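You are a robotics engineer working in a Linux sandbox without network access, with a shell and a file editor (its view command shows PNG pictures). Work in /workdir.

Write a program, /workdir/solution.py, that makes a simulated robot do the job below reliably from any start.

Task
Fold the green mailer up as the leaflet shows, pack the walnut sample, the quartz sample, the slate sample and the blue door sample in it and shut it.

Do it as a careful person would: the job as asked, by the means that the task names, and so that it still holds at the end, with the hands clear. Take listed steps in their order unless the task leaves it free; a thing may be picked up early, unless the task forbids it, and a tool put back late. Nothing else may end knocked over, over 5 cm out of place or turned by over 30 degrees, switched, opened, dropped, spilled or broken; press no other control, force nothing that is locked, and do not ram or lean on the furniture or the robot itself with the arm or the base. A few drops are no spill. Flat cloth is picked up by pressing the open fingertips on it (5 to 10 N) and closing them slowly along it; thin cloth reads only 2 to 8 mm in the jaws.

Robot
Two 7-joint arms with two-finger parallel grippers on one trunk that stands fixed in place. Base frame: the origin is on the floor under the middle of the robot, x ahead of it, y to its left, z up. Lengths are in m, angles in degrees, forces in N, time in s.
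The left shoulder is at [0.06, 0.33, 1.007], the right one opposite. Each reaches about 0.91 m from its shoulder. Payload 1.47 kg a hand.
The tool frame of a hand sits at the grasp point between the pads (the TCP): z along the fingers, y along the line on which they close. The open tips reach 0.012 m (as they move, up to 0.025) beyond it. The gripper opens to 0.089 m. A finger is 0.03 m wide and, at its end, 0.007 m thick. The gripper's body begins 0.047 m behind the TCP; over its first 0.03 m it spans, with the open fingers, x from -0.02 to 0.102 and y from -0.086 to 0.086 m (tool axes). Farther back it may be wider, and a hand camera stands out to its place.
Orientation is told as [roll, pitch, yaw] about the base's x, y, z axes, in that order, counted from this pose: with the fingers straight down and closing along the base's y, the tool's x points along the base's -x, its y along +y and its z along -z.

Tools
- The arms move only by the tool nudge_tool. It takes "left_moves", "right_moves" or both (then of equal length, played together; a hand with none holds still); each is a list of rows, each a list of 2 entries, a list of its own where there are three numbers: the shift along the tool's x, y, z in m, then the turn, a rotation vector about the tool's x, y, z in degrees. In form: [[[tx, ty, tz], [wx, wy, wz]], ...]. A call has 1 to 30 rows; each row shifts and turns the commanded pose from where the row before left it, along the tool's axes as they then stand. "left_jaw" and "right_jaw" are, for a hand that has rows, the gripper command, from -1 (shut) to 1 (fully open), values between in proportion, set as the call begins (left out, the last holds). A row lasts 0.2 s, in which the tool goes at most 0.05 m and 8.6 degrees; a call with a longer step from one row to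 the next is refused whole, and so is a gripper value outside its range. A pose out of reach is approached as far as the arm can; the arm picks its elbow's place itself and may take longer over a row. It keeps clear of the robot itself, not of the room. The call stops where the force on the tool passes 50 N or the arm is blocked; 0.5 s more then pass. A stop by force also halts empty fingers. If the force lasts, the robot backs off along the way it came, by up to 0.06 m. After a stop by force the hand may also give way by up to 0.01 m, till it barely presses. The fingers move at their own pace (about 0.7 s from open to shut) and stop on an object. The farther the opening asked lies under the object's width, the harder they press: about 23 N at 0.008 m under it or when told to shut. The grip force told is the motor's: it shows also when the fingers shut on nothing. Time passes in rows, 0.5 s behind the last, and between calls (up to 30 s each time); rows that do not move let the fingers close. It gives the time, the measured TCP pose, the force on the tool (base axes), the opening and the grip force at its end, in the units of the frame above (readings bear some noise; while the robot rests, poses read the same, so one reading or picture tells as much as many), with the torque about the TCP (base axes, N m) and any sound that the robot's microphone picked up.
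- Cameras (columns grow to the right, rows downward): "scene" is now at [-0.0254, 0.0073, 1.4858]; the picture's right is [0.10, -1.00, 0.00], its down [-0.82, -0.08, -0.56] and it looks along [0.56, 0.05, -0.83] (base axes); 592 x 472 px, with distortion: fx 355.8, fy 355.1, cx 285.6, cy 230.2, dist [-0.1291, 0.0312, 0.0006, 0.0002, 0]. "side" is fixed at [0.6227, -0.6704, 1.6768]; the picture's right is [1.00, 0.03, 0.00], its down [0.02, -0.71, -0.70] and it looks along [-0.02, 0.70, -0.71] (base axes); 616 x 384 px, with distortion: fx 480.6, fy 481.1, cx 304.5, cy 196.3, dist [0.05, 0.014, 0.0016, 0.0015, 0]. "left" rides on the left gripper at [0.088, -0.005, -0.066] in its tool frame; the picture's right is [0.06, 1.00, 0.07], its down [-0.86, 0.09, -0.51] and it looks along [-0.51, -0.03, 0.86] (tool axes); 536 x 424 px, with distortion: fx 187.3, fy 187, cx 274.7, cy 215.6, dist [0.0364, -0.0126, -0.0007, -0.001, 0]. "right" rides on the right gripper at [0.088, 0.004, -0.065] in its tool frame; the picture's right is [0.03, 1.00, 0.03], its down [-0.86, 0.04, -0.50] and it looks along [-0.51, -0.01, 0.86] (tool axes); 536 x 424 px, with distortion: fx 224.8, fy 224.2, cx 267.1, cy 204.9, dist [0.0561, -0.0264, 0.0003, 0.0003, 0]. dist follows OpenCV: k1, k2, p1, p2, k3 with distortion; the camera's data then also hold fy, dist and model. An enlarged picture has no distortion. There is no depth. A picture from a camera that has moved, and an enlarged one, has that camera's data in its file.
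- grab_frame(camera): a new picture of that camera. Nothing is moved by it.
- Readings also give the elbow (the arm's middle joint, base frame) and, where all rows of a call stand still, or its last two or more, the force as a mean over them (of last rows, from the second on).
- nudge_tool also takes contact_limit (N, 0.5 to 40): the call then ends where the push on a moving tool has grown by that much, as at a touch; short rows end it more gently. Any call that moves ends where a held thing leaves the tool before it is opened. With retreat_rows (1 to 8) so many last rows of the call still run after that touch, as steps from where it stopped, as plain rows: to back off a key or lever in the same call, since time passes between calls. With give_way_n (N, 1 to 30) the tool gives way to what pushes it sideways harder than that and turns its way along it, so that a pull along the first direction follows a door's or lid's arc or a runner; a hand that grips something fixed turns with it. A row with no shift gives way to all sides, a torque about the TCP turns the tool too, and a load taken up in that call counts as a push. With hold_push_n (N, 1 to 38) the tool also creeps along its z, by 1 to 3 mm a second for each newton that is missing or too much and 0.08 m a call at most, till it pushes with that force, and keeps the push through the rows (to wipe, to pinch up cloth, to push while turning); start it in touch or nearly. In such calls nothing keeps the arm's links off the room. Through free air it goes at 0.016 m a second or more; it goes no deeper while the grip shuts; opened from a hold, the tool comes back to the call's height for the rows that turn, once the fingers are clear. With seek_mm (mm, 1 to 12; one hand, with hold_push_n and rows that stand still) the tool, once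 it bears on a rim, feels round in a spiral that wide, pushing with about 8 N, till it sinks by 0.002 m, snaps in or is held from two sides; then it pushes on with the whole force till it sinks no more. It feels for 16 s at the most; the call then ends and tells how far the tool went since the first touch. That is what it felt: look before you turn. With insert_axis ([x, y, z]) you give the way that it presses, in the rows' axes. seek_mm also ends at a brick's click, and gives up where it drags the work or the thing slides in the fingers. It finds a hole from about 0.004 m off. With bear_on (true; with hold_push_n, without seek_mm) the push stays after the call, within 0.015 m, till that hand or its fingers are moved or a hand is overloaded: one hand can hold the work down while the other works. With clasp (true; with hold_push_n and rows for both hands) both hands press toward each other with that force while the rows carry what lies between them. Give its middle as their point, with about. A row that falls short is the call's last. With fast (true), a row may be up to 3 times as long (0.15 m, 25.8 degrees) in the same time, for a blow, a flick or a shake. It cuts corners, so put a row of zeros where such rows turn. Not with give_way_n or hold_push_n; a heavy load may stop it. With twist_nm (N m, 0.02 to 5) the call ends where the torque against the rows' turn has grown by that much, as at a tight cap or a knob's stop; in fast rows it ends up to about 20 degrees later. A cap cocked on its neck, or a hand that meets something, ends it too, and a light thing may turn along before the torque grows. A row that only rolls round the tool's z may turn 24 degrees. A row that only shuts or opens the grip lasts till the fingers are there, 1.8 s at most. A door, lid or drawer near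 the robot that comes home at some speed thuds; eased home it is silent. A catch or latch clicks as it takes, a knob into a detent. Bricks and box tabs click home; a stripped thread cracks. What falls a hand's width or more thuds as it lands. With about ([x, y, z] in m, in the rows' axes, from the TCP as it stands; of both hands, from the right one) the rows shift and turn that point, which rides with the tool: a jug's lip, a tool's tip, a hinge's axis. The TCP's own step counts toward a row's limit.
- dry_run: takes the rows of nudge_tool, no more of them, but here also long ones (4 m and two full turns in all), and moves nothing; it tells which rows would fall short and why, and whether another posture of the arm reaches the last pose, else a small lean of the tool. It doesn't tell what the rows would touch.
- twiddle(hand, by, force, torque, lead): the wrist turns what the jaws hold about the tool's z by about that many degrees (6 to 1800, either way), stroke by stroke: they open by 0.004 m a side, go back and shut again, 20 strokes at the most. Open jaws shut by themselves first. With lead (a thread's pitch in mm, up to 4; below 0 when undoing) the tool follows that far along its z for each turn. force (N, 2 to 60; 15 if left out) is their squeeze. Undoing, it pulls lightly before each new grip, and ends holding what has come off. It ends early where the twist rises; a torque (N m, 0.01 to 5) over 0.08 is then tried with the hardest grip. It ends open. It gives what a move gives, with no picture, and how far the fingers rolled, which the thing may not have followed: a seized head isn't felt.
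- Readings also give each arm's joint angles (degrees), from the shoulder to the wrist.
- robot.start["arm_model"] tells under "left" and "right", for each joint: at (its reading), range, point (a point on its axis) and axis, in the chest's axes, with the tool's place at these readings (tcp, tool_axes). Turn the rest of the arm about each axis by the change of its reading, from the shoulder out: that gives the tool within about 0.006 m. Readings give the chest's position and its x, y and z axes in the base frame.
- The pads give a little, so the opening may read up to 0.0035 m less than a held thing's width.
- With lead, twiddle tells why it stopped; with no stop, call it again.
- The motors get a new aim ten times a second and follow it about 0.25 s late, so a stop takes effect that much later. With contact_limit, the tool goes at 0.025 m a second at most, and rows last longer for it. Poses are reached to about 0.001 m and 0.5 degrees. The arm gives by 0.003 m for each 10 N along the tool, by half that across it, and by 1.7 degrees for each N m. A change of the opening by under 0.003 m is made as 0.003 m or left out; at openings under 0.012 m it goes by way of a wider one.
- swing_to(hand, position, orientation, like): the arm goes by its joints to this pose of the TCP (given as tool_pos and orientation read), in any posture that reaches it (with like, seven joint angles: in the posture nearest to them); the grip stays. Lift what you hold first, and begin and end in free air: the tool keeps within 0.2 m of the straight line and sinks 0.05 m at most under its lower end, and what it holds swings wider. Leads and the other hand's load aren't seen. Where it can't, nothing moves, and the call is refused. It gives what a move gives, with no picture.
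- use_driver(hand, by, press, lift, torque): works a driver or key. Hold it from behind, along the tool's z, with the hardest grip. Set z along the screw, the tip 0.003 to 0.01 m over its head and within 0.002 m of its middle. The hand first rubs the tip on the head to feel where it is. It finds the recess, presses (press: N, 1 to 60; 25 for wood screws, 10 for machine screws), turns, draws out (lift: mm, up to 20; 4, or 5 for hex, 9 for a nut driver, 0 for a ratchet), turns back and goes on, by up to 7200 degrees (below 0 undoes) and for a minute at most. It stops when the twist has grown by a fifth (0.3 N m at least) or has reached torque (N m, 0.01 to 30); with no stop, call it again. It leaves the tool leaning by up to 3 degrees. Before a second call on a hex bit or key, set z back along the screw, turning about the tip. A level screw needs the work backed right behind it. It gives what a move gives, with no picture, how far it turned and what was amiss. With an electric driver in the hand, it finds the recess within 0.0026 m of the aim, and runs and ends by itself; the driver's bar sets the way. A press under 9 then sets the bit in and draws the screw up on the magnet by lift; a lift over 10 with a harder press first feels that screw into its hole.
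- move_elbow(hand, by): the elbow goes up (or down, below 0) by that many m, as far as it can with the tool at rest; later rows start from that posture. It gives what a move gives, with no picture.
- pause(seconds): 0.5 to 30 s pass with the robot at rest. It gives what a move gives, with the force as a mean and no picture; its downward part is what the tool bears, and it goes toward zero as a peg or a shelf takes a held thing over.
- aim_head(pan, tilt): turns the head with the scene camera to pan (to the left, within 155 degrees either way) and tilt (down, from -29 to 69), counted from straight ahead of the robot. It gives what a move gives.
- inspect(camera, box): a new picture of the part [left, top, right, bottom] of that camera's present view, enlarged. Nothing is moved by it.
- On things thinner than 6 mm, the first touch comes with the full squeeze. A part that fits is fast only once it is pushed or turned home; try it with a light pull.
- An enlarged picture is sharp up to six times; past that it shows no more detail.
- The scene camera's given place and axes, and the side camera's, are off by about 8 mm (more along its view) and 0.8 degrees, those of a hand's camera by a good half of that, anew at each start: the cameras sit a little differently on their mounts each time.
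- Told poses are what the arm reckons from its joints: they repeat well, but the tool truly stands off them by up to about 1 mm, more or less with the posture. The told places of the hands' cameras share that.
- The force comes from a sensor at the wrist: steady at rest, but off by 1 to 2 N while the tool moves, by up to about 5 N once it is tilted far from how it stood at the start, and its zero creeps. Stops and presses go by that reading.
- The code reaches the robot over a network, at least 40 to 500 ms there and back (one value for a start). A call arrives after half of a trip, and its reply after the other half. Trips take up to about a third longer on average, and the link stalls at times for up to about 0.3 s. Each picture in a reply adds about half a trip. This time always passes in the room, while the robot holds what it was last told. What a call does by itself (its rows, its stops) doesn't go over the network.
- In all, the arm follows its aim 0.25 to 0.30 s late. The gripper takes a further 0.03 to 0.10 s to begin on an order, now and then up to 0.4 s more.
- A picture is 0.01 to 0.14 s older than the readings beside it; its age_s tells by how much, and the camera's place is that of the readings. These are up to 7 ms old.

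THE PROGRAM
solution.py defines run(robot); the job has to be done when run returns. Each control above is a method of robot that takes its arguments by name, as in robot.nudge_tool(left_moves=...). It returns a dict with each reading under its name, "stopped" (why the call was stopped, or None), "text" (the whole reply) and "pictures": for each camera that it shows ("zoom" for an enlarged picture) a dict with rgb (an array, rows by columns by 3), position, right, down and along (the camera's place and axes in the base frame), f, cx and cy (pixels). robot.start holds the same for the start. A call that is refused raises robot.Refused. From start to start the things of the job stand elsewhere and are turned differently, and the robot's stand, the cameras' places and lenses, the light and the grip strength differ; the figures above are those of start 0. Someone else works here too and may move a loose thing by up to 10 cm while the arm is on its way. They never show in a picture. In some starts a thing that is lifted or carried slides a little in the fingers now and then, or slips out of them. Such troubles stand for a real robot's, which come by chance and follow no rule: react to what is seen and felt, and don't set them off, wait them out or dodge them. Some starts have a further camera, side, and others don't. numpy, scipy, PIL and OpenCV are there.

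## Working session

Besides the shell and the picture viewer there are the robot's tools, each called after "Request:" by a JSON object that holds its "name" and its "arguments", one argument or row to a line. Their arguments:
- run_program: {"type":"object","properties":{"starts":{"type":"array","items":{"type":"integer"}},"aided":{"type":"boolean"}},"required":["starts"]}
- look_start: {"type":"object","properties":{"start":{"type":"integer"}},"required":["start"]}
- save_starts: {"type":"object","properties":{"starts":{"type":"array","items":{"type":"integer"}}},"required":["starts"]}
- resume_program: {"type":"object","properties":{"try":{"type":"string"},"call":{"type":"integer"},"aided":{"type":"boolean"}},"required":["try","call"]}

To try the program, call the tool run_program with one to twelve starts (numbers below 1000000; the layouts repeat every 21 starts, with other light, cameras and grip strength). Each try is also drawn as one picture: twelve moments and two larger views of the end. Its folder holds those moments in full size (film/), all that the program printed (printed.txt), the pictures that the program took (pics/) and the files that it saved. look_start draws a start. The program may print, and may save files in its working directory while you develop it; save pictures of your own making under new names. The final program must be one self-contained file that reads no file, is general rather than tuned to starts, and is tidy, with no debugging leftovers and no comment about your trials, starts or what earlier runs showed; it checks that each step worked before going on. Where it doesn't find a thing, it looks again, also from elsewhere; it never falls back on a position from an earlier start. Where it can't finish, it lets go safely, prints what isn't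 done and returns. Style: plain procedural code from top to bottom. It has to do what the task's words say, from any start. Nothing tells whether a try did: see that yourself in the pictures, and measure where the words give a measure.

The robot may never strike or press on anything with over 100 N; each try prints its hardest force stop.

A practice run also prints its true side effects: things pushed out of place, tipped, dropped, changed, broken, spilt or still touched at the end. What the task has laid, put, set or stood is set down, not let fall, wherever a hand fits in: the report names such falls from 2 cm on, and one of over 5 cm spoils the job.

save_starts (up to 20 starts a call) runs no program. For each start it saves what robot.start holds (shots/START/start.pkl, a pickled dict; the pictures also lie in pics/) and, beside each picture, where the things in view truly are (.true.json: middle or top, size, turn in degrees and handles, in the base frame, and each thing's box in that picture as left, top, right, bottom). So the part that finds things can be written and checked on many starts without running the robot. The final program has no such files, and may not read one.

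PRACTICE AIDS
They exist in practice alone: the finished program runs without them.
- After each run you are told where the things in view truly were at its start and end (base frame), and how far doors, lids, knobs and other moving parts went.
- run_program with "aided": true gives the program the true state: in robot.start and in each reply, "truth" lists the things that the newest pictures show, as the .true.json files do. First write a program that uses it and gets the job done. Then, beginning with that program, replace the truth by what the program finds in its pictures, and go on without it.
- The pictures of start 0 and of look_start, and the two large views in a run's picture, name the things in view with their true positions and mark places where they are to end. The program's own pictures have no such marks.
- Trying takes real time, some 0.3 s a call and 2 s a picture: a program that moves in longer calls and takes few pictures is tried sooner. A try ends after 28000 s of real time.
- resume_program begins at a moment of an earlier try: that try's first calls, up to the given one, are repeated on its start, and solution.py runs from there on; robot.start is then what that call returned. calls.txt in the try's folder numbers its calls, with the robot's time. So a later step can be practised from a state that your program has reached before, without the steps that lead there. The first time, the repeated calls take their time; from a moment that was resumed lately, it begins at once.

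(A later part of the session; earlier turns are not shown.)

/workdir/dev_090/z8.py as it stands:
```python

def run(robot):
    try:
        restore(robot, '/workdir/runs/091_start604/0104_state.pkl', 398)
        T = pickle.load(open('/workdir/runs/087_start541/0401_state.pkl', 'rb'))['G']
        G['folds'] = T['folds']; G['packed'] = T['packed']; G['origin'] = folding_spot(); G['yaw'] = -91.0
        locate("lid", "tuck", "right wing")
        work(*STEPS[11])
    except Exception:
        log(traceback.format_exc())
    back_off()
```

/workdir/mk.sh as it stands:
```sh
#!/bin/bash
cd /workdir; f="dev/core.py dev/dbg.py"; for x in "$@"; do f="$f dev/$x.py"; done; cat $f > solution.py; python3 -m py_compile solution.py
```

```bash
cd /workdir && sed -n 425,545p dev/fold.py && cat dev/main.py && cat dev/z8.py
```

```text
    return len(G["packed"]) >= 4 and not samples


# ---------------------------------------------------------------- shutting

def crease_tuck():
    """Takes the tuck by its side edge and turns it far over."""
    def pinch(angle, out=0.0):
        turn, shift = panel_pose("tuck", {**G["folds"], "tuck": angle})
        axes = rot([1, 0, 0], angle) @ sided("left", 70)
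        return at(*(turn @ [-66, 236, CARD / 2] + shift - out * axes[:, 2]), axes)

    first = G["folds"].get("tuck", 0)
    pinch_front("right", 30, 10)
    go({"right": steady("right", 30, 10, press=7), "left": [at(-260, 0, 200, sided("left", 40)), pinch(first, 110), pinch(first)]}, jaws={"left": 44})
    go({"left": pinch(first)}, jaws={"left": 0})
    note("tuck", "left")
    if opening("left") < 1.5:
        raise Hindered("the tuck isn't between the pads")
    go({"left": [pinch(a) for a in np.linspace(first, 120, 21)]}, wait=12)
    note("T120", *HANDS); J("left")
    go({"left": [pinch(a) for a in range(114, 65, -8)]})
    go({"left": pinch(66)}, jaws={"left": 30})
    move({"left": pinch(66, 110)})
    go({"left": [pinch(66, 120), pinch(33, 120), pinch(0, 120)]})
    leave_front("right", 30, 10)
    G["folds"]["tuck"] = 66
    locate("lid", "tuck")
    return G["folds"]["tuck"] > 50


def crease_wing(hand):
    """Sweeps a wing far in, so that it springs back to square."""
    s, holder, wing = SIDE[hand], OTHER[hand], hand + " wing"
    pinch_front(holder, 30, 10)
    go({holder: steady(holder, 30, 10, press=7),
        hand: [at(s * 230, 0, 150, sided(hand, 60)), at(s * 190, 90, 120, sided(hand, 70)), behind_wing(hand, 0, 25)]}, jaws={hand: 0})
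    go({hand: [behind_wing(hand, a) for a in range(0, 151, 15)] + [behind_wing(hand, 150, 0, 86)]}, step=10, wait=35)
    note(wing, *HANDS)
    go({hand: [behind_wing(hand, a) for a in (130, 110, 90, 70)] + [at(s * 190, 10, 120, sided(hand, 70)), aside(hand)]}, step=20)
    leave_front(holder, 30, 10)
    G["folds"][wing] = 86
    locate("lid", "tuck", wing)
    return G["folds"][wing] > 77


def lid_overhangs():
    return G["folds"].get("tuck", 0) > 50 and G["folds"]["lid"] > 15


def view_lid(hand):
    """Measures the lid by how much of the table it hides. The head can't tell half shut from shut, so a hand looks from the side."""
    go({hand: at(SIDE[hand] * 180, 0, 210, sided(hand, 15))}, jaws={hand: 89}, wait=10)
    locate("lid")
    pic, scores = zoom(hand, mailer_points(), 90), {}
    points = grid(at(-SIDE[hand] * 220, 0, 0, DOWN)[0], G["yaw"], (280, 140), 4).reshape(-1, 3)
    pixels = project(pic, points[None])
    hidden = ((read(green(pic), pixels) - 0.5) * shown(pic, pixels))[0]
    for lid in range(0, 93, 2):
        for tuck in (64, 95):
            G["folds"].update(lid=lid, tuck=tuck)
            scores[lid, tuck] = hidden @ covered(pic, points, 5)
    G["folds"]["lid"], G["folds"]["tuck"] = max(scores, key=scores.get)
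    note("locate", pic, 1.0, ["lid", "tuck"])
    log("   area", *[round(max(scores[a, 64], scores[a, 95]) - max(scores.values())) for a in (0, 10, 20, 30, 40, 50, 60, 70, 76, 82, 86, 90)])


def shut_lid():
    """Sets the half-open hand astride the lid's corner, steers the tuck inside the front wall and presses the lid home."""
    hand, gap = "right" if G["origin"][1] < 0 else "left", 45

    def outside(name, v, lid, tuck):
        turn, shift = panel_pose(name, {"back": 90, "lid": lid, "tuck": tuck})
        return turn @ [0, v, 0] + shift

    def tips(point, side, lean, width=gap):
        axes = sided(hand, 0, lean)
        return at(*(point + side * width / 2 * np.array([0, cos(lean), sin(lean)]) + shortening(width) * axes[:, 2]), axes)

    def astride(lid, tuck, rise=0.0):
        near = outside("tuck", 241.2, lid, tuck)
        far = min((outside("lid", v, lid, tuck) for v in np.arange(130, 195, 0.25)), key=lambda p: abs(np.linalg.norm(p - near) - gap))
        return tips(near + rise * UP, 1, max(np.degrees(np.arctan2(far[2] - near[2], far[1] - near[1])), -10, -0.4 * lid))

    folding = (0, 70), (3, 90), (10, 100), (18, 105), (26, 108), (33, 111), (40, 114), (47, 116), (54, 117), (59, 118), (64, 115)
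    # Once the tuck is inside, the jaws widen, so that the lid can't wedge between them.
    closing = (70, 14, gap), (77, 9, gap), (81, 6, gap + 5), (85, 3, gap + 10), (90, -2, gap + 14), (93, -2, gap + 14)
    if lid_overhangs():
        view_lid(hand)
    s, axes, first = SIDE[hand], sided(hand, 0), max(G["folds"]["lid"], 0)
    go({hand: at(s * 200, 20, 230, axes)}, jaws={hand: gap})
    zero = force(hand)
    holder, presser, slack = OTHER[hand], sided(OTHER[hand], 8, 8), 15 < first < 75
    if slack:
        # A lid that has been part way down yields, so that folding the tuck would push the box away.
        go({holder: [at(-s * 200, -10, 100, presser), at(-s * 109, 0, 80, presser)]}, jaws={holder: 0})
        hold(holder, -s * 109, 0, presser, top=56.5)
    if first < 75:
        go({hand: [astride(first, 55, 30), astride(first, 55)]})
        path = [(astride(max(lid, min(first, 54)), tuck + 6 * slack), gap, 12) for lid, tuck in folding]
        path += [(tips(outside("lid", 164, lid, 0), -1, lean, width), width, 20) for lid, lean, width in closing]
        for pose, width, most in path:
            if move({hand: pose}, step=8, jaws={hand: width}):
                go({hand: pose}, step=4)
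            note("lid", hand)
            if np.linalg.norm(force(hand) - zero) > most:
                raise Hindered("the lid is caught")
        move({hand: shifted(hand, [0, 0, 30])}, step=8)
    if slack:
        let_go(holder)
        go({holder: aside(holder)})
    go({hand: at(0, -38, 95, axes)}, jaws={hand: 0}, wait=3)
    move({hand: at(0, -38, 55, axes)}, step=4, contact_limit=8)
    note("home", hand)
    pause(3)
    height = local(measured(hand)[0])[2]
    go({hand: at(0, -38, 80, axes)}, step=5)
    go({hand: at(0, -38, 120, axes)})
    G["folds"].update(lid=89, tuck=90)
    view_lid(hand)
    return 55.4 < height < 61 and G["folds"]["lid"] > 82


# ---------------------------------------------------------------- the job

def back_off():
    """Sets down a held sample, lets go and takes both hands up and out of the way, the one that holds the mailer last."""
    for hand in sorted(HANDS, key=lambda h: h == G["holder"]):
        if opening(hand) > 10 and G["reply"][hand + "_grasp_force"] > 8:
            move({hand: shifted(hand, [0, 0, -100])}, step=4, contact_limit=3)
        point, axes = measured(hand)
        move({hand: (point, axes)}, jaws={hand: opening(hand) + 18 * (opening(hand) > 1)}, wait=3)
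        if point[2] < G["origin"][2] + 220:
            out = point - 70 * axes[:, 2] + 10 * UP
            move({hand: (out, axes)}, step=10)
            move({hand: (np.array([out[0] - 30, out[1], G["origin"][2] + 260]), axes)}, step=20)
    rest(*HANDS)


def untangle():
    """Brings an arm whose elbow or wrist has wandered back to its usual posture."""
    for hand in HANDS:
        joints = np.abs(G["reply"][hand + "_joint angles"])
        if joints[2] > 70 or joints[4] > 100:
            log("untangle")
            reach(hand, aside(hand))


def work(what, creases, step, *args):
    """Does a step again and again until its check holds. After a hindrance, the named creases are measured anew."""
    for _ in range(5):
        try:
            log("==", what, G["robot"].n, G["reply"]["time_s"]); keep("state", [])
            untangle()
            if front_stands() and not lid_overhangs() and not at_spot():
                bring_to_spot()
            if step(*args):
                return
        except Hindered:
            log("HINDERED", traceback.format_exc().split("\n")[-2])
            back_off()
            locate(*creases)
    raise Unfinished("could not " + what)


STEPS = [("raise the back wall", ["back"], start_back),
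         ("fold the front wall", ["front"], fold_front),
         ("fold the back wall", ["back"], finish_back),
         ("fold the left ears", ["back"], fold_ears, "left"),
         ("fold the right ears", ["back"], fold_ears, "right"),
         ("lock the right side", ["right outer"], roll_side, "right"),
         ("lock the left side", ["left outer"], roll_side, "left"),
         ("pack the samples", [], pack),
         ("fold the tuck", ["tuck"], crease_tuck),
         ("fold the left wing", ["left wing"], crease_wing, "left"),
         ("fold the right wing", ["right wing"], crease_wing, "right"),
         ("shut the lid", ["lid"], shut_lid)]


def run(robot):
    begin(robot)
    to_do = list(STEPS)
    try:
        lay_out()
        while to_do:
            work(*to_do[0])
            to_do.pop(0)
        print("The mailer is folded, packed and shut.")
    except (Unfinished, Hindered, robot.Refused) as trouble:
        log(traceback.format_exc())
        print(f"Stopped: {trouble}. Not done: {', '.join(step[0] for step in to_do)}.")
    try:
        back_off()
    except (Hindered, robot.Refused) as trouble:
        print(f"The hands have let go, but aren't back at rest: {trouble}.")

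DV, STOP = 0, None
_note = note
count = [0]
def note(tag, *a):
    global STOP
    _note(tag, *a)
    if tag == "lid":
        count[0] += 1
        if STOP and count[0] == STOP[0]:
            count[0] = 0; STOP = STOP[1:]
            raise Hindered("test")
_view = view_lid
def view_lid(hand):
    go({hand: at(SIDE[hand] * 250, 0, 210, sided(hand, 15))})
    _view(OTHER[hand]); go({OTHER[hand]: aside(OTHER[hand])}); _view(hand)
def run(robot):
    try:
        restore(robot, '/workdir/runs/092_start604/0399_state.pkl', 398)
        locate()
        G["origin"] = at(0, DV, 0, DOWN)[0]
        work(*STEPS[11])
    except Exception:
        log(traceback.format_exc())
    back_off()
```

```bash
cd /workdir && cat dev/head.py dev/core.py dev/model.py && cat dev/dbg.py dev/drv.py sm
```

```text
"""Folds the green mailer, packs the four samples in it and shuts it.

Lengths are in mm, angles in degrees. A pose is the point of the shut fingertips and the tool's axes.
The mailer's frame has its origin on the table under the middle of its floor: u to the right, v toward the lid, z up.
The card springs back, so each crease is folded well beyond square and held there.
"""
import cv2
import numpy as np
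from scipy import ndimage
from scipy.spatial.transform import Rotation

HANDS = ("left", "right")
SIDE = {"left": -1, "right": 1}
OTHER = {"left": "right", "right": "left"}
SHUT = dict.fromkeys(HANDS, 0)
DOWN = np.diag([-1.0, 1.0, -1.0])
UP = np.array([0.0, 0.0, 1.0])
TIP = 24.5
G = {}


class Unfinished(Exception):
    """The job can't go on."""


class Hindered(Exception):
    """A step met something unplanned and has to begin again."""


def unit(a):
    a = np.asarray(a, float)
    return a / np.linalg.norm(a)


def rot(axis, degrees):
    x, y, z = unit(axis)
    k = np.array([[0, -z, y], [z, 0, -x], [-y, x, 0]])
    a = np.radians(degrees)
    return np.eye(3) + np.sin(a) * k + (1 - np.cos(a)) * k @ k


def sin(degrees):
    return np.sin(np.radians(degrees))


def cos(degrees):
    return np.cos(np.radians(degrees))


def wrap(degrees, period=360):
    return (degrees + period / 2) % period - period / 2


def tool(heading, pitch=0.0, roll=0.0):
    """Fingers down, camera toward heading; the body leans toward the camera by pitch and to its left by roll."""
    return rot(UP, heading) @ rot([0, 1, 0], pitch) @ rot([1, 0, 0], -roll) @ np.diag([1.0, -1.0, -1.0])


def at(u, v, z, axes):
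    """A fingertip pose given in the mailer's frame."""
    turn = rot(UP, G["yaw"])
    return G["origin"] + turn @ np.array([u, v, z], float), turn @ axes


def local(point):
    return rot(UP, -G["yaw"]) @ (point - G["origin"])


def measured(hand):
    axes = Rotation.from_euler("xyz", G["reply"][hand + "_orientation"], degrees=True).as_matrix() @ DOWN
    return 1000 * np.array(G["reply"][hand + "_tool_pos"]) + TIP * axes[:, 2], axes


def force(hand):
    return np.array(G["reply"][hand + "_ft_force"], float)


def shifted(hand, by):
    point, axes = G["aim"][hand]
    return point + np.asarray(by, float), axes


def move(paths, step=35.0, turn=8.0, jaws=None, wait=0, **options):
    """Takes each hand's fingertip through its list of poses. True if the move was stopped."""
    paths = {h: p if isinstance(p, list) else [p] for h, p in paths.items()}
    poses = {h: [G["aim"][h]] for h in paths}
    for i in range(max(len(p) for p in paths.values())):
        legs = {}
        for h, path in paths.items():
            (a, first), (b, last) = poses[h][-1], path[min(i, len(path) - 1)]
            legs[h] = a, first, b - a, Rotation.from_matrix(first.T @ last).as_rotvec()
        rows = max(max(np.linalg.norm(d) / step, np.degrees(np.linalg.norm(w)) / turn) for _, _, d, w in legs.values())
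        rows = max(1, int(np.ceil(rows - 1e-6)))
        for h, (a, first, d, w) in legs.items():
            poses[h] += [(a + d * k / rows, first @ Rotation.from_rotvec(w * k / rows).as_matrix()) for k in range(1, rows + 1)]
    for h in poses:
        poses[h] += poses[h][-1:] * wait
    for begin in range(0, len(poses[h]) - 1, 30):
        args = dict(options)
        for h in poses:
            part = [(p - TIP * axes[:, 2], axes) for p, axes in poses[h][begin:begin + 31]]
            args[h + "_moves"] = [[(ra.T @ (b - a) / 1000).tolist(), Rotation.from_matrix(ra.T @ rb).as_rotvec(degrees=True).tolist()]
                                  for (a, ra), (b, rb) in zip(part, part[1:])]
            if jaws and h in jaws:
                args[h + "_jaw"] = float(np.clip(jaws[h] / 44.4 - 1, -1, 1))
            G["aim"][h] = poses[h][begin:begin + 31][-1]
        G["reply"] = G["robot"].nudge_tool(**args)
        G["click"] |= "heard: click" in G["reply"]["text"]
        if G["reply"]["stopped"] or "out of reach" in G["reply"]["text"]:
            G["aim"] = {h: measured(h) for h in HANDS}
            return True
    return False


def go(paths, **options):
    """A move that nothing should stop."""
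    if move(paths, **options):
        raise Hindered(G["reply"]["stopped"] or "a pose is out of reach")


def opening(hand):
    return 1000 * G["reply"][hand + "_width"]


def pause(seconds):
    G["reply"] = G["robot"].pause(seconds=seconds)


def swing(hand, pose, like):
    point, axes = pose
    G["reply"] = G["robot"].swing_to(hand=hand, position=((point - TIP * axes[:, 2]) / 1000).tolist(), like=[float(q) for q in like],
                                     orientation=Rotation.from_matrix(axes @ DOWN).as_euler("xyz", degrees=True).tolist())
    G["aim"][hand] = measured(hand) if G["reply"]["stopped"] else pose


def begin(robot):
    G.clear()
    G.update(robot=robot, reply=robot.start, lens={}, gains={}, folds={}, click=False, mirages=[], holder=None, origin=np.array([550.0, 0.0, 740.0]), yaw=-90.0)
    G["mount"] = {name: np.zeros(6) for name in ("scene", *HANDS)}
    G["aim"] = {h: measured(h) for h in HANDS}


def mirrored(points):
    return points + [(-u, v) for u, v in points[::-1]]


CARD = 3.0
# Panel: parent, a point of its crease, the way it folds, and its outline on the flat blank.
PANELS = {
    "base": (None, None, None, mirrored([(98.3, -51.4), (98.3, 51.4)])),
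    "front": ("base", (0, -51.4), (-1, 0), mirrored([(4, -98), (9, -102), (11, -108.5), (95, -108.5), (95, -51.4)])),
    "back": ("base", (0, 51.4), (1, 0), mirrored([(95, 51.4), (95, 109.5)])),
    "lid": ("back", (0, 109.5), (1, 0), mirrored([(87, 109.5), (87, 209.2)])),
    "tuck": ("lid", (0, 209.2), (1, 0), mirrored([(81, 209.2), (81, 238.5), (78, 249.5), (70, 257.5), (59, 260.5)])),
}
for name, s in SIDE.items():
    for part, parent, u, outline in (
            (" outer", "base", 98.3, [(98.3, -53), (156.1, -53), (156.1, 53), (98.3, 53)]),
            (" top", name + " outer", 156.1, [(156.1, -49.3), (163.1, -49.3), (163.1, 49.3), (156.1, 49.3)]),
            (" inner", name + " top", 163.1, [(163.1, -49.3), (219.4, -46), (219.4, 46), (163.1, 49.3)]),
            (" front ear", "front", 95, [(95, -107.5), (116, -106), (140, -92), (140, -59), (136, -55), (95, -55)]),
            (" back ear", "back", 95, [(95, 55), (136, 55), (140, 59), (140, 92), (116, 106), (95, 107.5)]),
            (" wing", "lid", 87, [(87, 112.5), (95, 114), (105, 121), (115, 129), (125, 140), (136, 155), (136, 185), (87, 202)])):
        PANELS[name + part] = parent, (s * u, 0), (0, -s), [(s * a, b) for a, b in outline[::s]]


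def panel_pose(name, folds):
    """Rotation and shift that take a panel from the flat blank to where the given folds put it."""
    parent, point, axis, _ = PANELS[name]
    if parent is None:
        return np.eye(3), np.zeros(3)
    outer, shift = panel_pose(parent, folds)
    turn, point = rot([*axis, 0], folds.get(name, 0)), np.array([*point, CARD / 2])
    return outer @ turn, shift + outer @ (point - turn @ point)


def within(outline, points):
    inside = np.zeros(points.shape[:-1], bool)
    x, y = points[..., 0], points[..., 1]
    for (a, b), (c, d) in zip(outline, outline[1:] + outline[:1]):
        if b != d:
            inside ^= ((b > y) != (d > y)) & (x < a + (y - b) * (c - a) / (d - b))
    return inside


FINGERS = np.array([(x, s * np.interp(d, [0, 2, 7, 8, 40, 49, 56], [4.8, 6.4, 6.8, 13, 13, 21.5, 33]), -d)
                    for d in range(57) for x in (-15, -7, 0, 7, 15) for s in (-1, 0, 1)])


def against(name, folds, u, v, axes, gap=0.0, inner=False):
    """The pose at which the shut fingers, their tip level with (u, v) of the blank, touch a panel's outer or inner face."""
    turn, shift = panel_pose(name, folds)
    points = FINGERS @ (turn.T @ axes).T + [u, v, 0]
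    depths = points[within(PANELS[name][3], points), 2]
    depth = CARD + gap - depths.min() if inner else -gap - depths.max()
    return at(*(turn @ [u, v, depth] + shift), axes)


def lowest(axes):
    """How far the shut fingers reach below their tip's middle."""
    return -(FINGERS @ axes[2]).min()


GREEN = np.array([0.62, 1, 0.76])
SAMPLE = (60, 40, 16)
TABLE_WIDTH = 1300
LEAFLET_WIDTH, LEAFLET_LEAN = 412, 30
MIDDLE = (0, 35)
ON_EDGE = (60, 16, 40)
CLEAR, SURE = 0.35, 0.5
CARRY = 24
ARM, STRAIGHT_ARM = 636, 648
# Concave corners of the blank, for the left and the right fingertip, between which it can neither slip nor turn.
CAGES = [((-s * 150, -72), (s * u, v))[::order] for u, v in ((150, 72), (94, 221)) for s in (1, -1) for order in (1, -1)]

# ---- debugging helpers
import pickle, traceback
np.set_printoptions(precision=1, suppress=True, linewidth=200)
LOG = open('log.txt', 'w')
SHORT = {'left ': 'L', 'right ': 'R', 'inner wall': 'in', 'wall top': 'top', 'outer wall': 'out', 'back ear': 'be', 'front ear': 'fe', 'lid wing': 'wg', 'back wall': 'B', 'front wall': 'F', 'tuck flap': 'T', 'wing':'wg','tuck':'T','back':'B','front':'F'}
def log(*a): print(*a, file=LOG, flush=True)
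def short(k):
    for a, b in SHORT.items(): k = k.replace(a, b)
    return k
def truth():
    t = G['robot'].truth
    if isinstance(t, dict): t = t['things']
    return {x['name'].replace('green mailer ', ''): x for x in (t or [])}
PIV = {'left inner wall': (-163.1, 0), 'left wall top': (-156.1, 0), 'left outer wall': (-98.3, 0), 'right inner wall': (163.1, 0), 'right wall top': (156.1, 0), 'right outer wall': (98.3, 0), 'back wall': (0, 51.4), 'front wall': (0, -51.4), 'lid': (0, 109.5)}
def truepose():
    T = truth(); m = T.get('green mailer')
    if not m: return None
    A = [(0, 0)]; B = [m['centre'][:2]]
    flat = all(abs(v['now']) < 3 for v in T.values() if 'now' in v)
    for k, p in PIV.items():
        if k in T and (flat or 'outer' in k or k in ('back wall', 'front wall')): A.append(p); B.append(T[k]['pivot'][:2])
    A = np.array(A, float); B = 1000 * np.array(B); a = A - A.mean(0); b = B - B.mean(0)
    y = np.degrees(np.arctan2((a[:, 0] * b[:, 1] - a[:, 1] * b[:, 0]).sum(), (a * b).sum())) if len(A) > 2 else m['yaw']
    y = m['yaw'] + np.clip(wrap(y - m['yaw']), -0.5, 0.5)
    c = B.mean(0) - rot(UP, y)[:2, :2] @ A.mean(0)
    return np.array([c[0], c[1], 1000 * m['centre'][2] - 1.5]), y, m['tilt']
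def angles():
    o = [f"{short(k)}={v['now']:.0f}" for k, v in sorted(truth().items()) if 'now' in v and abs(v['now']) > 1.9 and not ('packed' in G and short(k)[-2:] in ('fe','be','in','ut','op','B','F') and 84 < v['now'] < 96)]
    t = truepose()
    if t: o.append(f"|{fmt(local(t[0]),1)},{wrap(t[1]-G['yaw']):.1f}" + (f" tilt {t[2]:g}" if t[2] else ''))
    return ' '.join(o)
def fmt(a, d=0): return ','.join(f'{x:.{d}f}' for x in a)
def truesamples(): return {n: t for n, t in truth().items() if n.endswith('sample') and 'goal' not in n and 'centre' in t}
def state(): return {k: v for k, v in G.items() if k not in ('robot', 'reply', 'lens')} | {'lens': {n: slim(p) for n, p in G['lens'].items()}}
def slim(p): return {k: (v.astype(np.uint8) if k == 'rgb' else v) for k, v in p.items() if k not in ('green', 'tones')}
def keep(tag, pics):
    s = state(); s['lens'] = {n: dict(p, rgb=np.zeros(p['rgb'].shape[:2] + (0,))) for n, p in s['lens'].items()}
    pickle.dump(dict(G=s, pics=[slim(p) for p in pics], truth=truth()), open(f"{G['robot'].n:04d}_{tag}.pkl", 'wb'))
def note(tag, *a):
    o = [f"#{G['robot'].n}", tag]
    if tag == 'locate':
        keep(tag, [a[0]]); o += [f'{a[1]:.2f}', fmt(G['origin']), f"{G['yaw']:.1f}"] + [f"{short(c)}:{G['folds'][c]:.0f}" for c in a[2]] + [angles()]
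    elif tag == 'sample':
        keep(tag, [a[0]]); o += [a[0]['name'], f'{a[1]:.2f}', fmt(a[2][:2]), a[3]]; S = truesamples()
        if S:
            n = min(S, key=lambda n: np.linalg.norm(1000 * np.array(S[n]['centre'][:2]) - a[2][:2])); o += [n[0], fmt(1000 * np.array(S[n]['centre'][:2]) - a[2][:2]), f"{wrap(S[n]['yaw']-a[3],180):.0f}"]
    elif tag == 'table':
        keep(tag, [a[0]]); o += [f"edge {G['edge']:.0f} {G['square']:.1f} ends {fmt(G['ends'])} leaf {a[1]:.2f} {fmt(table_place(G['leaflet'][0])[:2])} {G['leaflet'][1]:.0f}"]
    elif tag == 'calibrate':
        keep(tag, a[0]); o += [f"{a[1]:.2f}", angles()] + [fmt(m, 1) for m in G['mount'].values()]
    elif a and all(isinstance(h, str) and h in HANDS for h in a):
        for h in a:
            p, R = measured(h); Rm = rot(UP, -G['yaw'])
            o += [h[0], fmt(local(p), 1), 'e', fmt(Rm @ (p - G['aim'][h][0]), 1), 'F', fmt(Rm @ force(h), 1)]
            w = G['reply'][h + '_width'] * 1000
            if w > 1: o += [f'w{w:.1f}']
        o.append(angles())
    else: o += [fmt(x) if isinstance(x, np.ndarray) else ' '.join(f'{y:.0f}' if isinstance(y, float) else str(y) for y in x) if isinstance(x, tuple) else f'{x:.1f}' if isinstance(x, float) else x for x in a] + ([] if a else [angles()])
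    log(*o)
class Spy:
    def __init__(s, robot, n=0): s.r = robot; s.start = robot.start; s.Refused = robot.Refused; s.n = n; s.truth = robot.start.get('truth')
    def __getattr__(s, k):
        f = getattr(s.r, k)
        def g(**kw):
            s.n += 1
            try: r = f(**kw)
            except s.Refused as e: log(f'   [{s.n} {k}] REFUSED', str(e)[:200]); raise
            s.truth = r.get('truth') or s.truth
            warn = [l[:170] for l in r['text'].split('\n') if not l.startswith(('time_s', 'left_', 'right_', 'chest', 'head', 'left joints', 'right joints')) and 'times;' not in l and 'as was asked' not in l and not l.startswith('stops so far') and l.strip()]
            if warn and k not in ('inspect', 'grab_frame'): log(f'   [{s.n} {k}]', *warn)
            return r
        return g
def restore(robot, file, n):
    begin(Spy(robot, n)); s = pickle.load(open(file, 'rb'))['G']; G.update(s); G['aim'] = {h: measured(h) for h in HANDS}
def J(h): log('   q', h, fmt(G['reply'][h + '_joint angles']))


_run = run
RESUME = None
def run(robot):
    try:
        if RESUME:
            R = RESUME[min(RESUME, key=lambda t: abs(t - robot.start["time_s"]))]
            restore(robot, *R[:2]); log(R[0], robot.start["time_s"])
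            first = [s[0] for s in STEPS].index(R[2])
            for step in STEPS[first:first + R[3]]: work(*step)
            back_off()
        else:
            _run(Spy(robot))
        log("DONE", G["reply"]["time_s"])
    except Exception:
        log(traceback.format_exc())
#!/usr/bin/env python3
# sm RUN [RUN..]: short summary of runs
import sys,glob,re
for r in sys.argv[1:]:
  for d in sorted(glob.glob(f'/workdir/runs/{r}*')):
    L=open(d+'/log.txt').read().replace('; the commanded pose is now the measured one','').split('\n'); print('#####',d.split('/')[-1]); o=[]
    for l in L:
        if l.startswith('=='): w=l.split(); o.append(''.join(x[0] for x in w[1:-3] if x!='the')+w[-3][:4]+'@'+w[-2])
        elif 'heard: click' in l and len(l)<40: o.append('click')
        elif ' park ' in l: o.append('park')
        elif l.startswith('untangle'): o.append('untangle')
        elif l.startswith(('   [','HIND','DONE','<run','  File')) and 'in work' not in l and 'in run' not in l or 'Error' in l or ' later ' in l or 'Refused' in l: o.append('\n   '+l.strip()[:190]+'\n')
    print(' '.join(o).replace('\n \n','\n').strip())
```

```bash
cd /workdir && ./mk.sh model see prep fold main z8; echo 'DV, STOP = 4, None' >> solution.py; tail -3 solution.py
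```

```text
        log(traceback.format_exc())
    back_off()
DV, STOP = 4, None
```

Request:
{"name": "resume_program", "arguments": {
  "try": "090_start604",
  "call": 398,
  "aided": true
}}

```text
start 604: the program ran to its end; ended at 1019 s after 42 calls; force stops 0; side effects: none; picture: runs/094_start604/film.png
truly, at the start (base frame, m): green mailer middle [0.553, -0.045, 0.732], turned -48.0 degrees; walnut sample middle [0.505, -0.335, 0.739], turned 152.0 degrees; green mailer inside top [0.556, -0.043, 0.734], turned -48.0 degrees; quartz sample middle [0.369, -0.394, 0.739], turned -100.0 degrees; slate sample middle [0.537, 0.306, 0.739], turned 90.0 degrees; blue door sample middle [0.789, 0.205, 0.739], turned 70.0 degrees; green mailer left inner wall middle [0.425, 0.097, 0.732], turned to -0.0 degrees (shut 90.0, open 0.0); green mailer left wall top middle [0.446, 0.073, 0.732], turned to -0.0 degrees (shut 90.0, open 0.0); green mailer left outer wall middle [0.468, 0.049, 0.732], turned to -0.0 degrees (shut 90.0, open 0.0); green mailer left back ear middle [0.533, 0.095, 0.732], turned to 0.0 degrees (shut 90.0, open 0.0); green mailer front wall middle [0.494, -0.099, 0.732], turned to 0.0 degrees (shut 90.0, open 0.0); green mailer right front ear middle [0.573, -0.185, 0.732], turned to -0.0 degrees (shut 90.0, open 0.0); green mailer left lid wing middle [0.599, 0.142, 0.732], turned to 0.0 degrees (shut 90.0, open 0.0); green mailer left front ear middle [0.416, -0.011, 0.732], turned to -0.0 degrees (shut 90.0, open 0.0); green mailer right outer wall middle [0.639, -0.14, 0.732], turned to -0.0 degrees (shut 90.0, open 0.0); green mailer back wall middle [0.613, 0.009, 0.732], turned to -0.0 degrees (shut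 90.0, open 0.0)
truly, at the end (base frame, m): green mailer middle [0.522, -0.016, 0.732], turned -89.0 degrees; walnut sample middle [0.548, 0.019, 0.742], turned -90.0 degrees; green mailer inside top [0.526, -0.016, 0.734], turned -89.0 degrees; quartz sample middle [0.503, 0.019, 0.742], turned 90.0 degrees; slate sample middle [0.55, -0.053, 0.742], turned -90.0 degrees; blue door sample middle [0.503, -0.053, 0.742], turned -90.0 degrees
truly, parts that move: green mailer left inner wall turns from 90 (shut) to 0 (open) degrees: -0 at the start, -0 to 85.3 on the way, 85.3 at the end; green mailer left wall top turns from 90 (shut) to 0 (open) degrees: -0 at the start, -0 to 94 on the way, 94 at the end; green mailer left outer wall turns from 90 (shut) to 0 (open) degrees: -0 at the start, -0 to 89.5 on the way, 89.5 at the end; green mailer left back ear turns from 90 (shut) to 0 (open) degrees: 0 at the start, 0 to 0 on the way, 0 at the end; green mailer front wall turns from 90 (shut) to 0 (open) degrees: 0 at the start, 0 to 90 on the way, 89.3 at the end; green mailer right front ear turns from 90 (shut) to 0 (open) degrees: -0 at the start, -0 to 89.4 on the way, 89.4 at the end; green mailer left lid wing turns from 90 (shut) to 0 (open) degrees: 0 at the start, 0 to 92.7 on the way, 92.6 at the end; green mailer left front ear turns from 90 (shut) to 0 (open) degrees: -0 at the start, -0 to 89.4 on the way, 89.4 at the end
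```

```bash
cd /workdir && cut -c1-220 runs/094_start604/log.txt; ./mk.sh model see prep fold main z8; echo 'DV, STOP = -4, None' >> solution.py
```

```text
#399 locate 0.95 527,-17,731 -89.7 Lwg=93 Rwg=88 |-1.0,-0.3,-0.8,0.0
== shut the lid 399 950.9
#402 lid r 0.2,45.4,170.8 e 0.2,1.1,0.1 F -0.9,0.8,1.5 w45.6 Lwg=93 Rwg=88 T=71 |-1.0,-4.3,-0.8,-0.3
#403 lid r -0.5,37.3,157.7 e -0.5,0.7,0.2 F -0.4,0.2,2.9 w45.6 Lwg=93 lid=4 Rwg=88 T=89 |-1.0,-4.3,-0.8,-0.3
#404 lid r -0.8,27.3,146.7 e -0.8,1.4,1.0 F -0.7,0.4,2.7 w45.6 Lwg=93 lid=8 Rwg=88 T=100 |-1.0,-4.3,-0.8,-0.3
#405 lid r -0.5,17.0,136.8 e -0.5,1.9,2.3 F 0.3,0.5,4.2 w45.6 Lwg=93 lid=15 Rwg=88 T=106 |-1.0,-4.3,-0.8,-0.3
#406 lid r -0.4,7.5,125.1 e -0.4,1.8,2.0 F 0.1,0.4,3.5 w45.9 Lwg=93 lid=14 Rwg=88 T=111 |-1.0,-4.3,-0.8,-0.3
#407 lid r 0.2,1.6,114.2 e 0.2,2.6,0.8 F -0.2,2.1,2.9 w46.5 Lwg=93 lid=18 Rwg=88 T=120 |-1.0,-8.3,-0.8,0.8
#408 lid r 0.1,-3.0,108.3 e 0.1,2.8,3.7 F 0.3,2.1,5.8 w46.8 Lwg=93 lid=24 Rwg=88 T=121 |-1.0,-8.3,-0.8,0.8
#409 lid r -0.6,-7.3,99.8 e -0.6,2.5,3.2 F 0.1,1.2,5.5 w46.5 Lwg=93 lid=32 Rwg=88 T=124 |-1.0,-8.3,-0.8,0.8
#410 lid r -1.0,-10.8,91.3 e -1.0,2.5,2.7 F -1.5,1.9,5.0 w46.5 Lwg=93 lid=39 Rwg=88 T=126 |-1.0,-8.3,-0.8,0.8
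#411 lid r -1.3,-13.0,85.3 e -1.3,2.0,2.6 F -0.6,0.4,6.6 w46.5 Lwg=93 lid=45 Rwg=88 T=127 |-1.0,-8.3,-0.8,0.8
#412 lid r -1.2,-16.1,78.8 e -1.2,2.4,1.6 F -2.2,2.2,4.4 w46.5 Lwg=93 lid=52 Rwg=88 T=127 |-1.0,-8.6,-0.8,0.2
#413 lid r -1.1,-18.3,77.4 e -1.1,2.6,4.2 F 0.7,-1.5,9.4 w46.8 Lwg=93 lid=55 Rwg=88 T=125 |-0.7,-8.6,-0.8,0.3
#414 lid r -1.0,-20.8,74.2 e -1.0,2.6,5.4 F 0.6,-1.9,10.1 w47.1 Lwg=93 lid=62 Rwg=88 T=125 |-1.0,-8.6,-0.8,0.2
#415 lid r -1.1,-24.2,70.2 e -1.1,2.7,4.9 F 0.4,-0.9,9.2 w52.1 Lwg=93 lid=68 Rwg=88 T=117 |-1.0,-8.6,-0.8,0.2
#416 lid r -1.2,-26.9,66.0 e -1.2,3.2,4.1 F 0.4,-0.4,8.2 w56.7 Lwg=93 lid=73 Rwg=88 T=107 |-1.0,-8.6,-0.8,0.2
#417 lid r -1.1,-30.3,61.6 e -1.1,2.4,2.7 F -0.7,0.7,5.3 w58.3 Lwg=93 lid=83 Rwg=89 T=96 |-1.0,-8.6,-0.8,0.2
#418 lid r -1.1,-29.6,59.9 e -1.1,3.1,3.9 F -0.5,-0.5,7.6 w59.5 Lwg=93 lid=85 Rwg=89 T=95 |-1.0,-8.6,-0.8,0.2
#421 home r -0.5,-36.4,56.8 e -0.5,1.6,1.8 F 1.5,-1.5,5.9 Lwg=93 lid=92 Rwg=89 T=88 |-1.0,-8.6,-0.8,0.2
#427 locate 0.89 522,-16,731 -89.5 lid:42 Lwg=93 lid=92 Rwg=89 |0.3,0.0,-0.8,0.0
#428 locate 1.00 522,-16,731 -89.5 lid:88 T:95 Lwg=93 lid=92 Rwg=89 |0.3,0.0,-0.8,0.0
   area -1174 -1040 -1046 -928 -742 -542 -319 -162 -99 -36 -6 0
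#431 locate 0.90 522,-16,731 -89.5 lid:42 Rwg=89 |0.2,-0.1,-0.8,0.0
#432 locate 1.00 522,-16,731 -89.5 lid:88 T:95 Lwg=93 lid=92 Rwg=89 |0.2,-0.1,-0.8,0.0
   area -1353 -1127 -969 -847 -682 -523 -330 -151 -84 -30 -3 0
```

Request:
{"name": "resume_program", "arguments": {
  "try": "090_start604",
  "call": 398,
  "aided": true
}}

```text
start 604: the program ran to its end; ended at 1018 s after 42 calls; force stops 0; side effects: none; picture: runs/095_start604/film.png
truly, at the start (base frame, m): green mailer middle [0.553, -0.045, 0.732], turned -48.0 degrees; walnut sample middle [0.505, -0.335, 0.739], turned 152.0 degrees; green mailer inside top [0.556, -0.043, 0.734], turned -48.0 degrees; quartz sample middle [0.369, -0.394, 0.739], turned -100.0 degrees; slate sample middle [0.537, 0.306, 0.739], turned 90.0 degrees; blue door sample middle [0.789, 0.205, 0.739], turned 70.0 degrees; green mailer left inner wall middle [0.425, 0.097, 0.732], turned to -0.0 degrees (shut 90.0, open 0.0); green mailer left wall top middle [0.446, 0.073, 0.732], turned to -0.0 degrees (shut 90.0, open 0.0); green mailer left outer wall middle [0.468, 0.049, 0.732], turned to -0.0 degrees (shut 90.0, open 0.0); green mailer left back ear middle [0.533, 0.095, 0.732], turned to 0.0 degrees (shut 90.0, open 0.0); green mailer front wall middle [0.494, -0.099, 0.732], turned to 0.0 degrees (shut 90.0, open 0.0); green mailer right front ear middle [0.573, -0.185, 0.732], turned to -0.0 degrees (shut 90.0, open 0.0); green mailer left lid wing middle [0.599, 0.142, 0.732], turned to 0.0 degrees (shut 90.0, open 0.0); green mailer left front ear middle [0.416, -0.011, 0.732], turned to -0.0 degrees (shut 90.0, open 0.0); green mailer right outer wall middle [0.639, -0.14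, 0.732], turned to -0.0 degrees (shut 90.0, open 0.0); green mailer back wall middle [0.613, 0.009, 0.732], turned to -0.0 degrees (shut 90.0, open 0.0)
truly, at the end (base frame, m): green mailer middle [0.524, -0.016, 0.732], turned -90.0 degrees; walnut sample middle [0.55, 0.018, 0.742], turned -90.0 degrees; green mailer inside top [0.528, -0.016, 0.734], turned -90.0 degrees; quartz sample middle [0.505, 0.019, 0.742], turned 90.0 degrees; slate sample middle [0.551, -0.054, 0.742], turned -90.0 degrees; blue door sample middle [0.505, -0.054, 0.742], turned -90.0 degrees
truly, parts that move: green mailer left inner wall turns from 90 (shut) to 0 (open) degrees: -0 at the start, -0 to 85.3 on the way, 85.3 at the end; green mailer left wall top turns from 90 (shut) to 0 (open) degrees: -0 at the start, -0 to 94 on the way, 94 at the end; green mailer left outer wall turns from 90 (shut) to 0 (open) degrees: -0 at the start, -0 to 89.5 on the way, 89.5 at the end; green mailer left back ear turns from 90 (shut) to 0 (open) degrees: 0 at the start, 0 to 0 on the way, 0 at the end; green mailer front wall turns from 90 (shut) to 0 (open) degrees: 0 at the start, 0 to 90 on the way, 89.2 at the end; green mailer right front ear turns from 90 (shut) to 0 (open) degrees: -0 at the start, -0 to 89.4 on the way, 89.4 at the end; green mailer left lid wing turns from 90 (shut) to 0 (open) degrees: 0 at the start, 0 to 92.7 on the way, 92.6 at the end; green mailer left front ear turns from 90 (shut) to 0 (open) degrees: -0 at the start, -0 to 89.4 on the way, 89.4 at the end
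```

```bash
cd /workdir && cut -c1-220 runs/095_start604/log.txt
```

```text
#399 locate 0.95 527,-17,731 -89.7 Lwg=93 Rwg=88 |-1.0,-0.3,-0.8,0.0
== shut the lid 399 950.9
#402 lid r -0.2,45.0,170.3 e -0.2,0.6,-0.4 F -0.7,0.5,1.0 w45.6 Lwg=93 Rwg=88 T=74 |-1.0,3.7,-0.8,-0.3
#403 lid r -0.4,37.8,157.2 e -0.4,1.2,-0.3 F -0.3,0.7,1.9 w45.6 Lwg=93 lid=4 Rwg=88 T=89 |-1.0,3.7,-0.8,-0.3
#404 lid r -0.3,26.7,146.3 e -0.3,0.9,0.6 F -0.4,0.4,2.7 w45.6 Lwg=93 lid=9 Rwg=88 T=96 |-1.0,3.7,-0.8,-0.3
#405 lid r -0.2,16.2,135.3 e -0.2,1.1,0.8 F 0.3,0.6,2.7 w45.6 Lwg=93 lid=14 Rwg=88 T=102 |-1.0,3.7,-0.8,-0.3
#406 lid r -0.1,8.5,123.4 e -0.1,2.8,0.2 F 0.0,1.7,2.6 w45.9 Lwg=93 lid=18 Rwg=88 T=109 |-1.0,1.4,-0.8,-0.3
#407 lid r -0.7,2.3,116.7 e -0.7,3.2,3.4 F 0.6,0.6,6.4 w46.5 Lwg=93 lid=25 Rwg=88 T=109 |-1.0,1.4,-0.8,-0.3
#408 lid r -0.9,-3.9,108.0 e -0.9,1.9,3.4 F 0.5,-0.3,7.7 w46.8 Lwg=93 lid=33 Rwg=88 T=110 |-1.0,1.4,-0.8,-0.3
#409 lid r -1.0,-7.9,99.0 e -1.0,1.9,2.4 F -0.8,-0.2,6.2 w46.8 Lwg=93 lid=41 Rwg=88 T=113 |-1.0,1.4,-0.8,-0.3
#410 lid r -1.0,-11.5,90.6 e -1.0,1.8,2.0 F -1.6,0.1,5.0 w46.8 Lwg=93 lid=48 Rwg=88 T=115 |-1.0,1.4,-0.8,-0.3
#411 lid r -1.3,-13.9,84.5 e -1.3,1.1,1.9 F -1.2,0.8,4.8 w46.8 Lwg=93 lid=53 Rwg=88 T=115 |-1.0,1.4,-0.8,-0.3
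#412 lid r -1.0,-16.8,78.1 e -1.0,1.8,0.8 F -1.5,0.1,4.8 w46.5 Lwg=93 lid=59 Rwg=88 T=114 |-1.0,1.4,-0.8,-0.3
#413 lid r -0.9,-19.7,75.5 e -0.9,1.2,2.3 F -0.7,0.1,6.6 w46.8 Lwg=93 lid=64 Rwg=88 T=109 |-0.7,1.4,-0.8,0.2
#414 lid r -0.7,-22.4,71.3 e -0.7,1.1,2.4 F -0.9,-0.8,6.3 w46.5 Lwg=93 lid=71 Rwg=88 T=103 |-0.7,1.7,-0.8,0.2
#415 lid r -0.7,-25.2,66.1 e -0.7,1.7,0.7 F -0.2,0.0,4.8 w50.5 Lwg=93 lid=78 Rwg=89 T=100 |-0.7,1.7,-0.8,0.2
#416 lid r -0.4,-27.8,62.7 e -0.4,2.3,0.8 F -0.1,0.9,4.7 w55.5 Lwg=93 lid=81 Rwg=89 T=97 |-0.7,1.7,-0.8,0.2
#417 lid r -0.6,-30.2,60.4 e -0.6,2.5,1.5 F -0.4,1.2,4.5 w59.2 Lwg=93 lid=86 Rwg=89 T=93 |-0.7,1.4,-0.8,0.2
#418 lid r -0.5,-30.4,57.1 e -0.5,2.3,1.1 F 0.1,0.1,4.4 w59.2 Lwg=93 lid=90 Rwg=89 T=90 |-0.7,1.4,-0.8,0.2
#421 home r -0.5,-36.5,56.8 e 0.0,0.0,0.0 F 0.2,0.4,1.6 Lwg=93 lid=91 Rwg=89 T=88 |-0.7,1.4,-0.8,0.2
#427 locate 0.89 524,-16,731 -89.7 lid:42 Lwg=93 lid=91 Rwg=89 |0.4,-0.1,-0.8,-0.1
#428 locate 1.00 524,-16,731 -89.7 lid:88 T:95 Lwg=93 lid=91 Rwg=89 |0.4,-0.1,-0.8,-0.1
   area -1267 -1112 -1004 -899 -734 -537 -343 -163 -100 -35 -6 0
#431 locate 0.90 524,-16,731 -89.7 lid:42 Rwg=89 |0.5,-0.0,-0.8,-0.0
#432 locate 1.00 524,-16,731 -89.7 lid:88 T:95 Lwg=93 lid=91 Rwg=89 |0.5,-0.0,-0.8,-0.0
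   area -1316 -1126 -964 -842 -680 -514 -328 -151 -80 -29 -3 0
```

```bash
cd /workdir && ./mk.sh model see prep fold main z8; echo 'DV, STOP = 0, [7, 11, 14]' >> solution.py
```

```text
(no output)
```

Request:
{"name": "resume_program", "arguments": {
  "try": "090_start604",
  "call": 398,
  "aided": true
}}

```text
start 604: the program ran to its end; ended at 1169 s after 126 calls; force stops 0; side effects: none; picture: runs/096_start604/film.png
truly, at the start (base frame, m): green mailer middle [0.553, -0.045, 0.732], turned -48.0 degrees; walnut sample middle [0.505, -0.335, 0.739], turned 152.0 degrees; green mailer inside top [0.556, -0.043, 0.734], turned -48.0 degrees; quartz sample middle [0.369, -0.394, 0.739], turned -100.0 degrees; slate sample middle [0.537, 0.306, 0.739], turned 90.0 degrees; blue door sample middle [0.789, 0.205, 0.739], turned 70.0 degrees; green mailer left inner wall middle [0.425, 0.097, 0.732], turned to -0.0 degrees (shut 90.0, open 0.0); green mailer left wall top middle [0.446, 0.073, 0.732], turned to -0.0 degrees (shut 90.0, open 0.0); green mailer left outer wall middle [0.468, 0.049, 0.732], turned to -0.0 degrees (shut 90.0, open 0.0); green mailer left back ear middle [0.533, 0.095, 0.732], turned to 0.0 degrees (shut 90.0, open 0.0); green mailer front wall middle [0.494, -0.099, 0.732], turned to 0.0 degrees (shut 90.0, open 0.0); green mailer right front ear middle [0.573, -0.185, 0.732], turned to -0.0 degrees (shut 90.0, open 0.0); green mailer left lid wing middle [0.599, 0.142, 0.732], turned to 0.0 degrees (shut 90.0, open 0.0); green mailer left front ear middle [0.416, -0.011, 0.732], turned to -0.0 degrees (shut 90.0, open 0.0); green mailer right outer wall middle [0.639, -0.14, 0.732], turned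 to -0.0 degrees (shut 90.0, open 0.0); green mailer back wall middle [0.613, 0.009, 0.732], turned to -0.0 degrees (shut 90.0, open 0.0)
truly, at the end (base frame, m): green mailer middle [0.523, -0.018, 0.732], turned -90.0 degrees; walnut sample middle [0.549, 0.017, 0.742], turned -90.0 degrees; green mailer inside top [0.527, -0.018, 0.734], turned -90.0 degrees; quartz sample middle [0.504, 0.018, 0.742], turned 90.0 degrees; slate sample middle [0.55, -0.054, 0.742], turned -90.0 degrees; blue door sample middle [0.504, -0.055, 0.742], turned -90.0 degrees
truly, parts that move: green mailer left inner wall turns from 90 (shut) to 0 (open) degrees: -0 at the start, -0 to 85.3 on the way, 85.3 at the end; green mailer left wall top turns from 90 (shut) to 0 (open) degrees: -0 at the start, -0 to 94 on the way, 94 at the end; green mailer left outer wall turns from 90 (shut) to 0 (open) degrees: -0 at the start, -0 to 90.4 on the way, 89.5 at the end; green mailer left back ear turns from 90 (shut) to 0 (open) degrees: 0 at the start, 0 to 0 on the way, 0 at the end; green mailer front wall turns from 90 (shut) to 0 (open) degrees: 0 at the start, 0 to 90 on the way, 89.3 at the end; green mailer right front ear turns from 90 (shut) to 0 (open) degrees: -0 at the start, -0 to 89.4 on the way, 89.4 at the end; green mailer left lid wing turns from 90 (shut) to 0 (open) degrees: 0 at the start, 0 to 92.7 on the way, 92.6 at the end; green mailer left front ear turns from 90 (shut) to 0 (open) degrees: -0 at the start, -0 to 90 on the way, 89.4 at the end
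```

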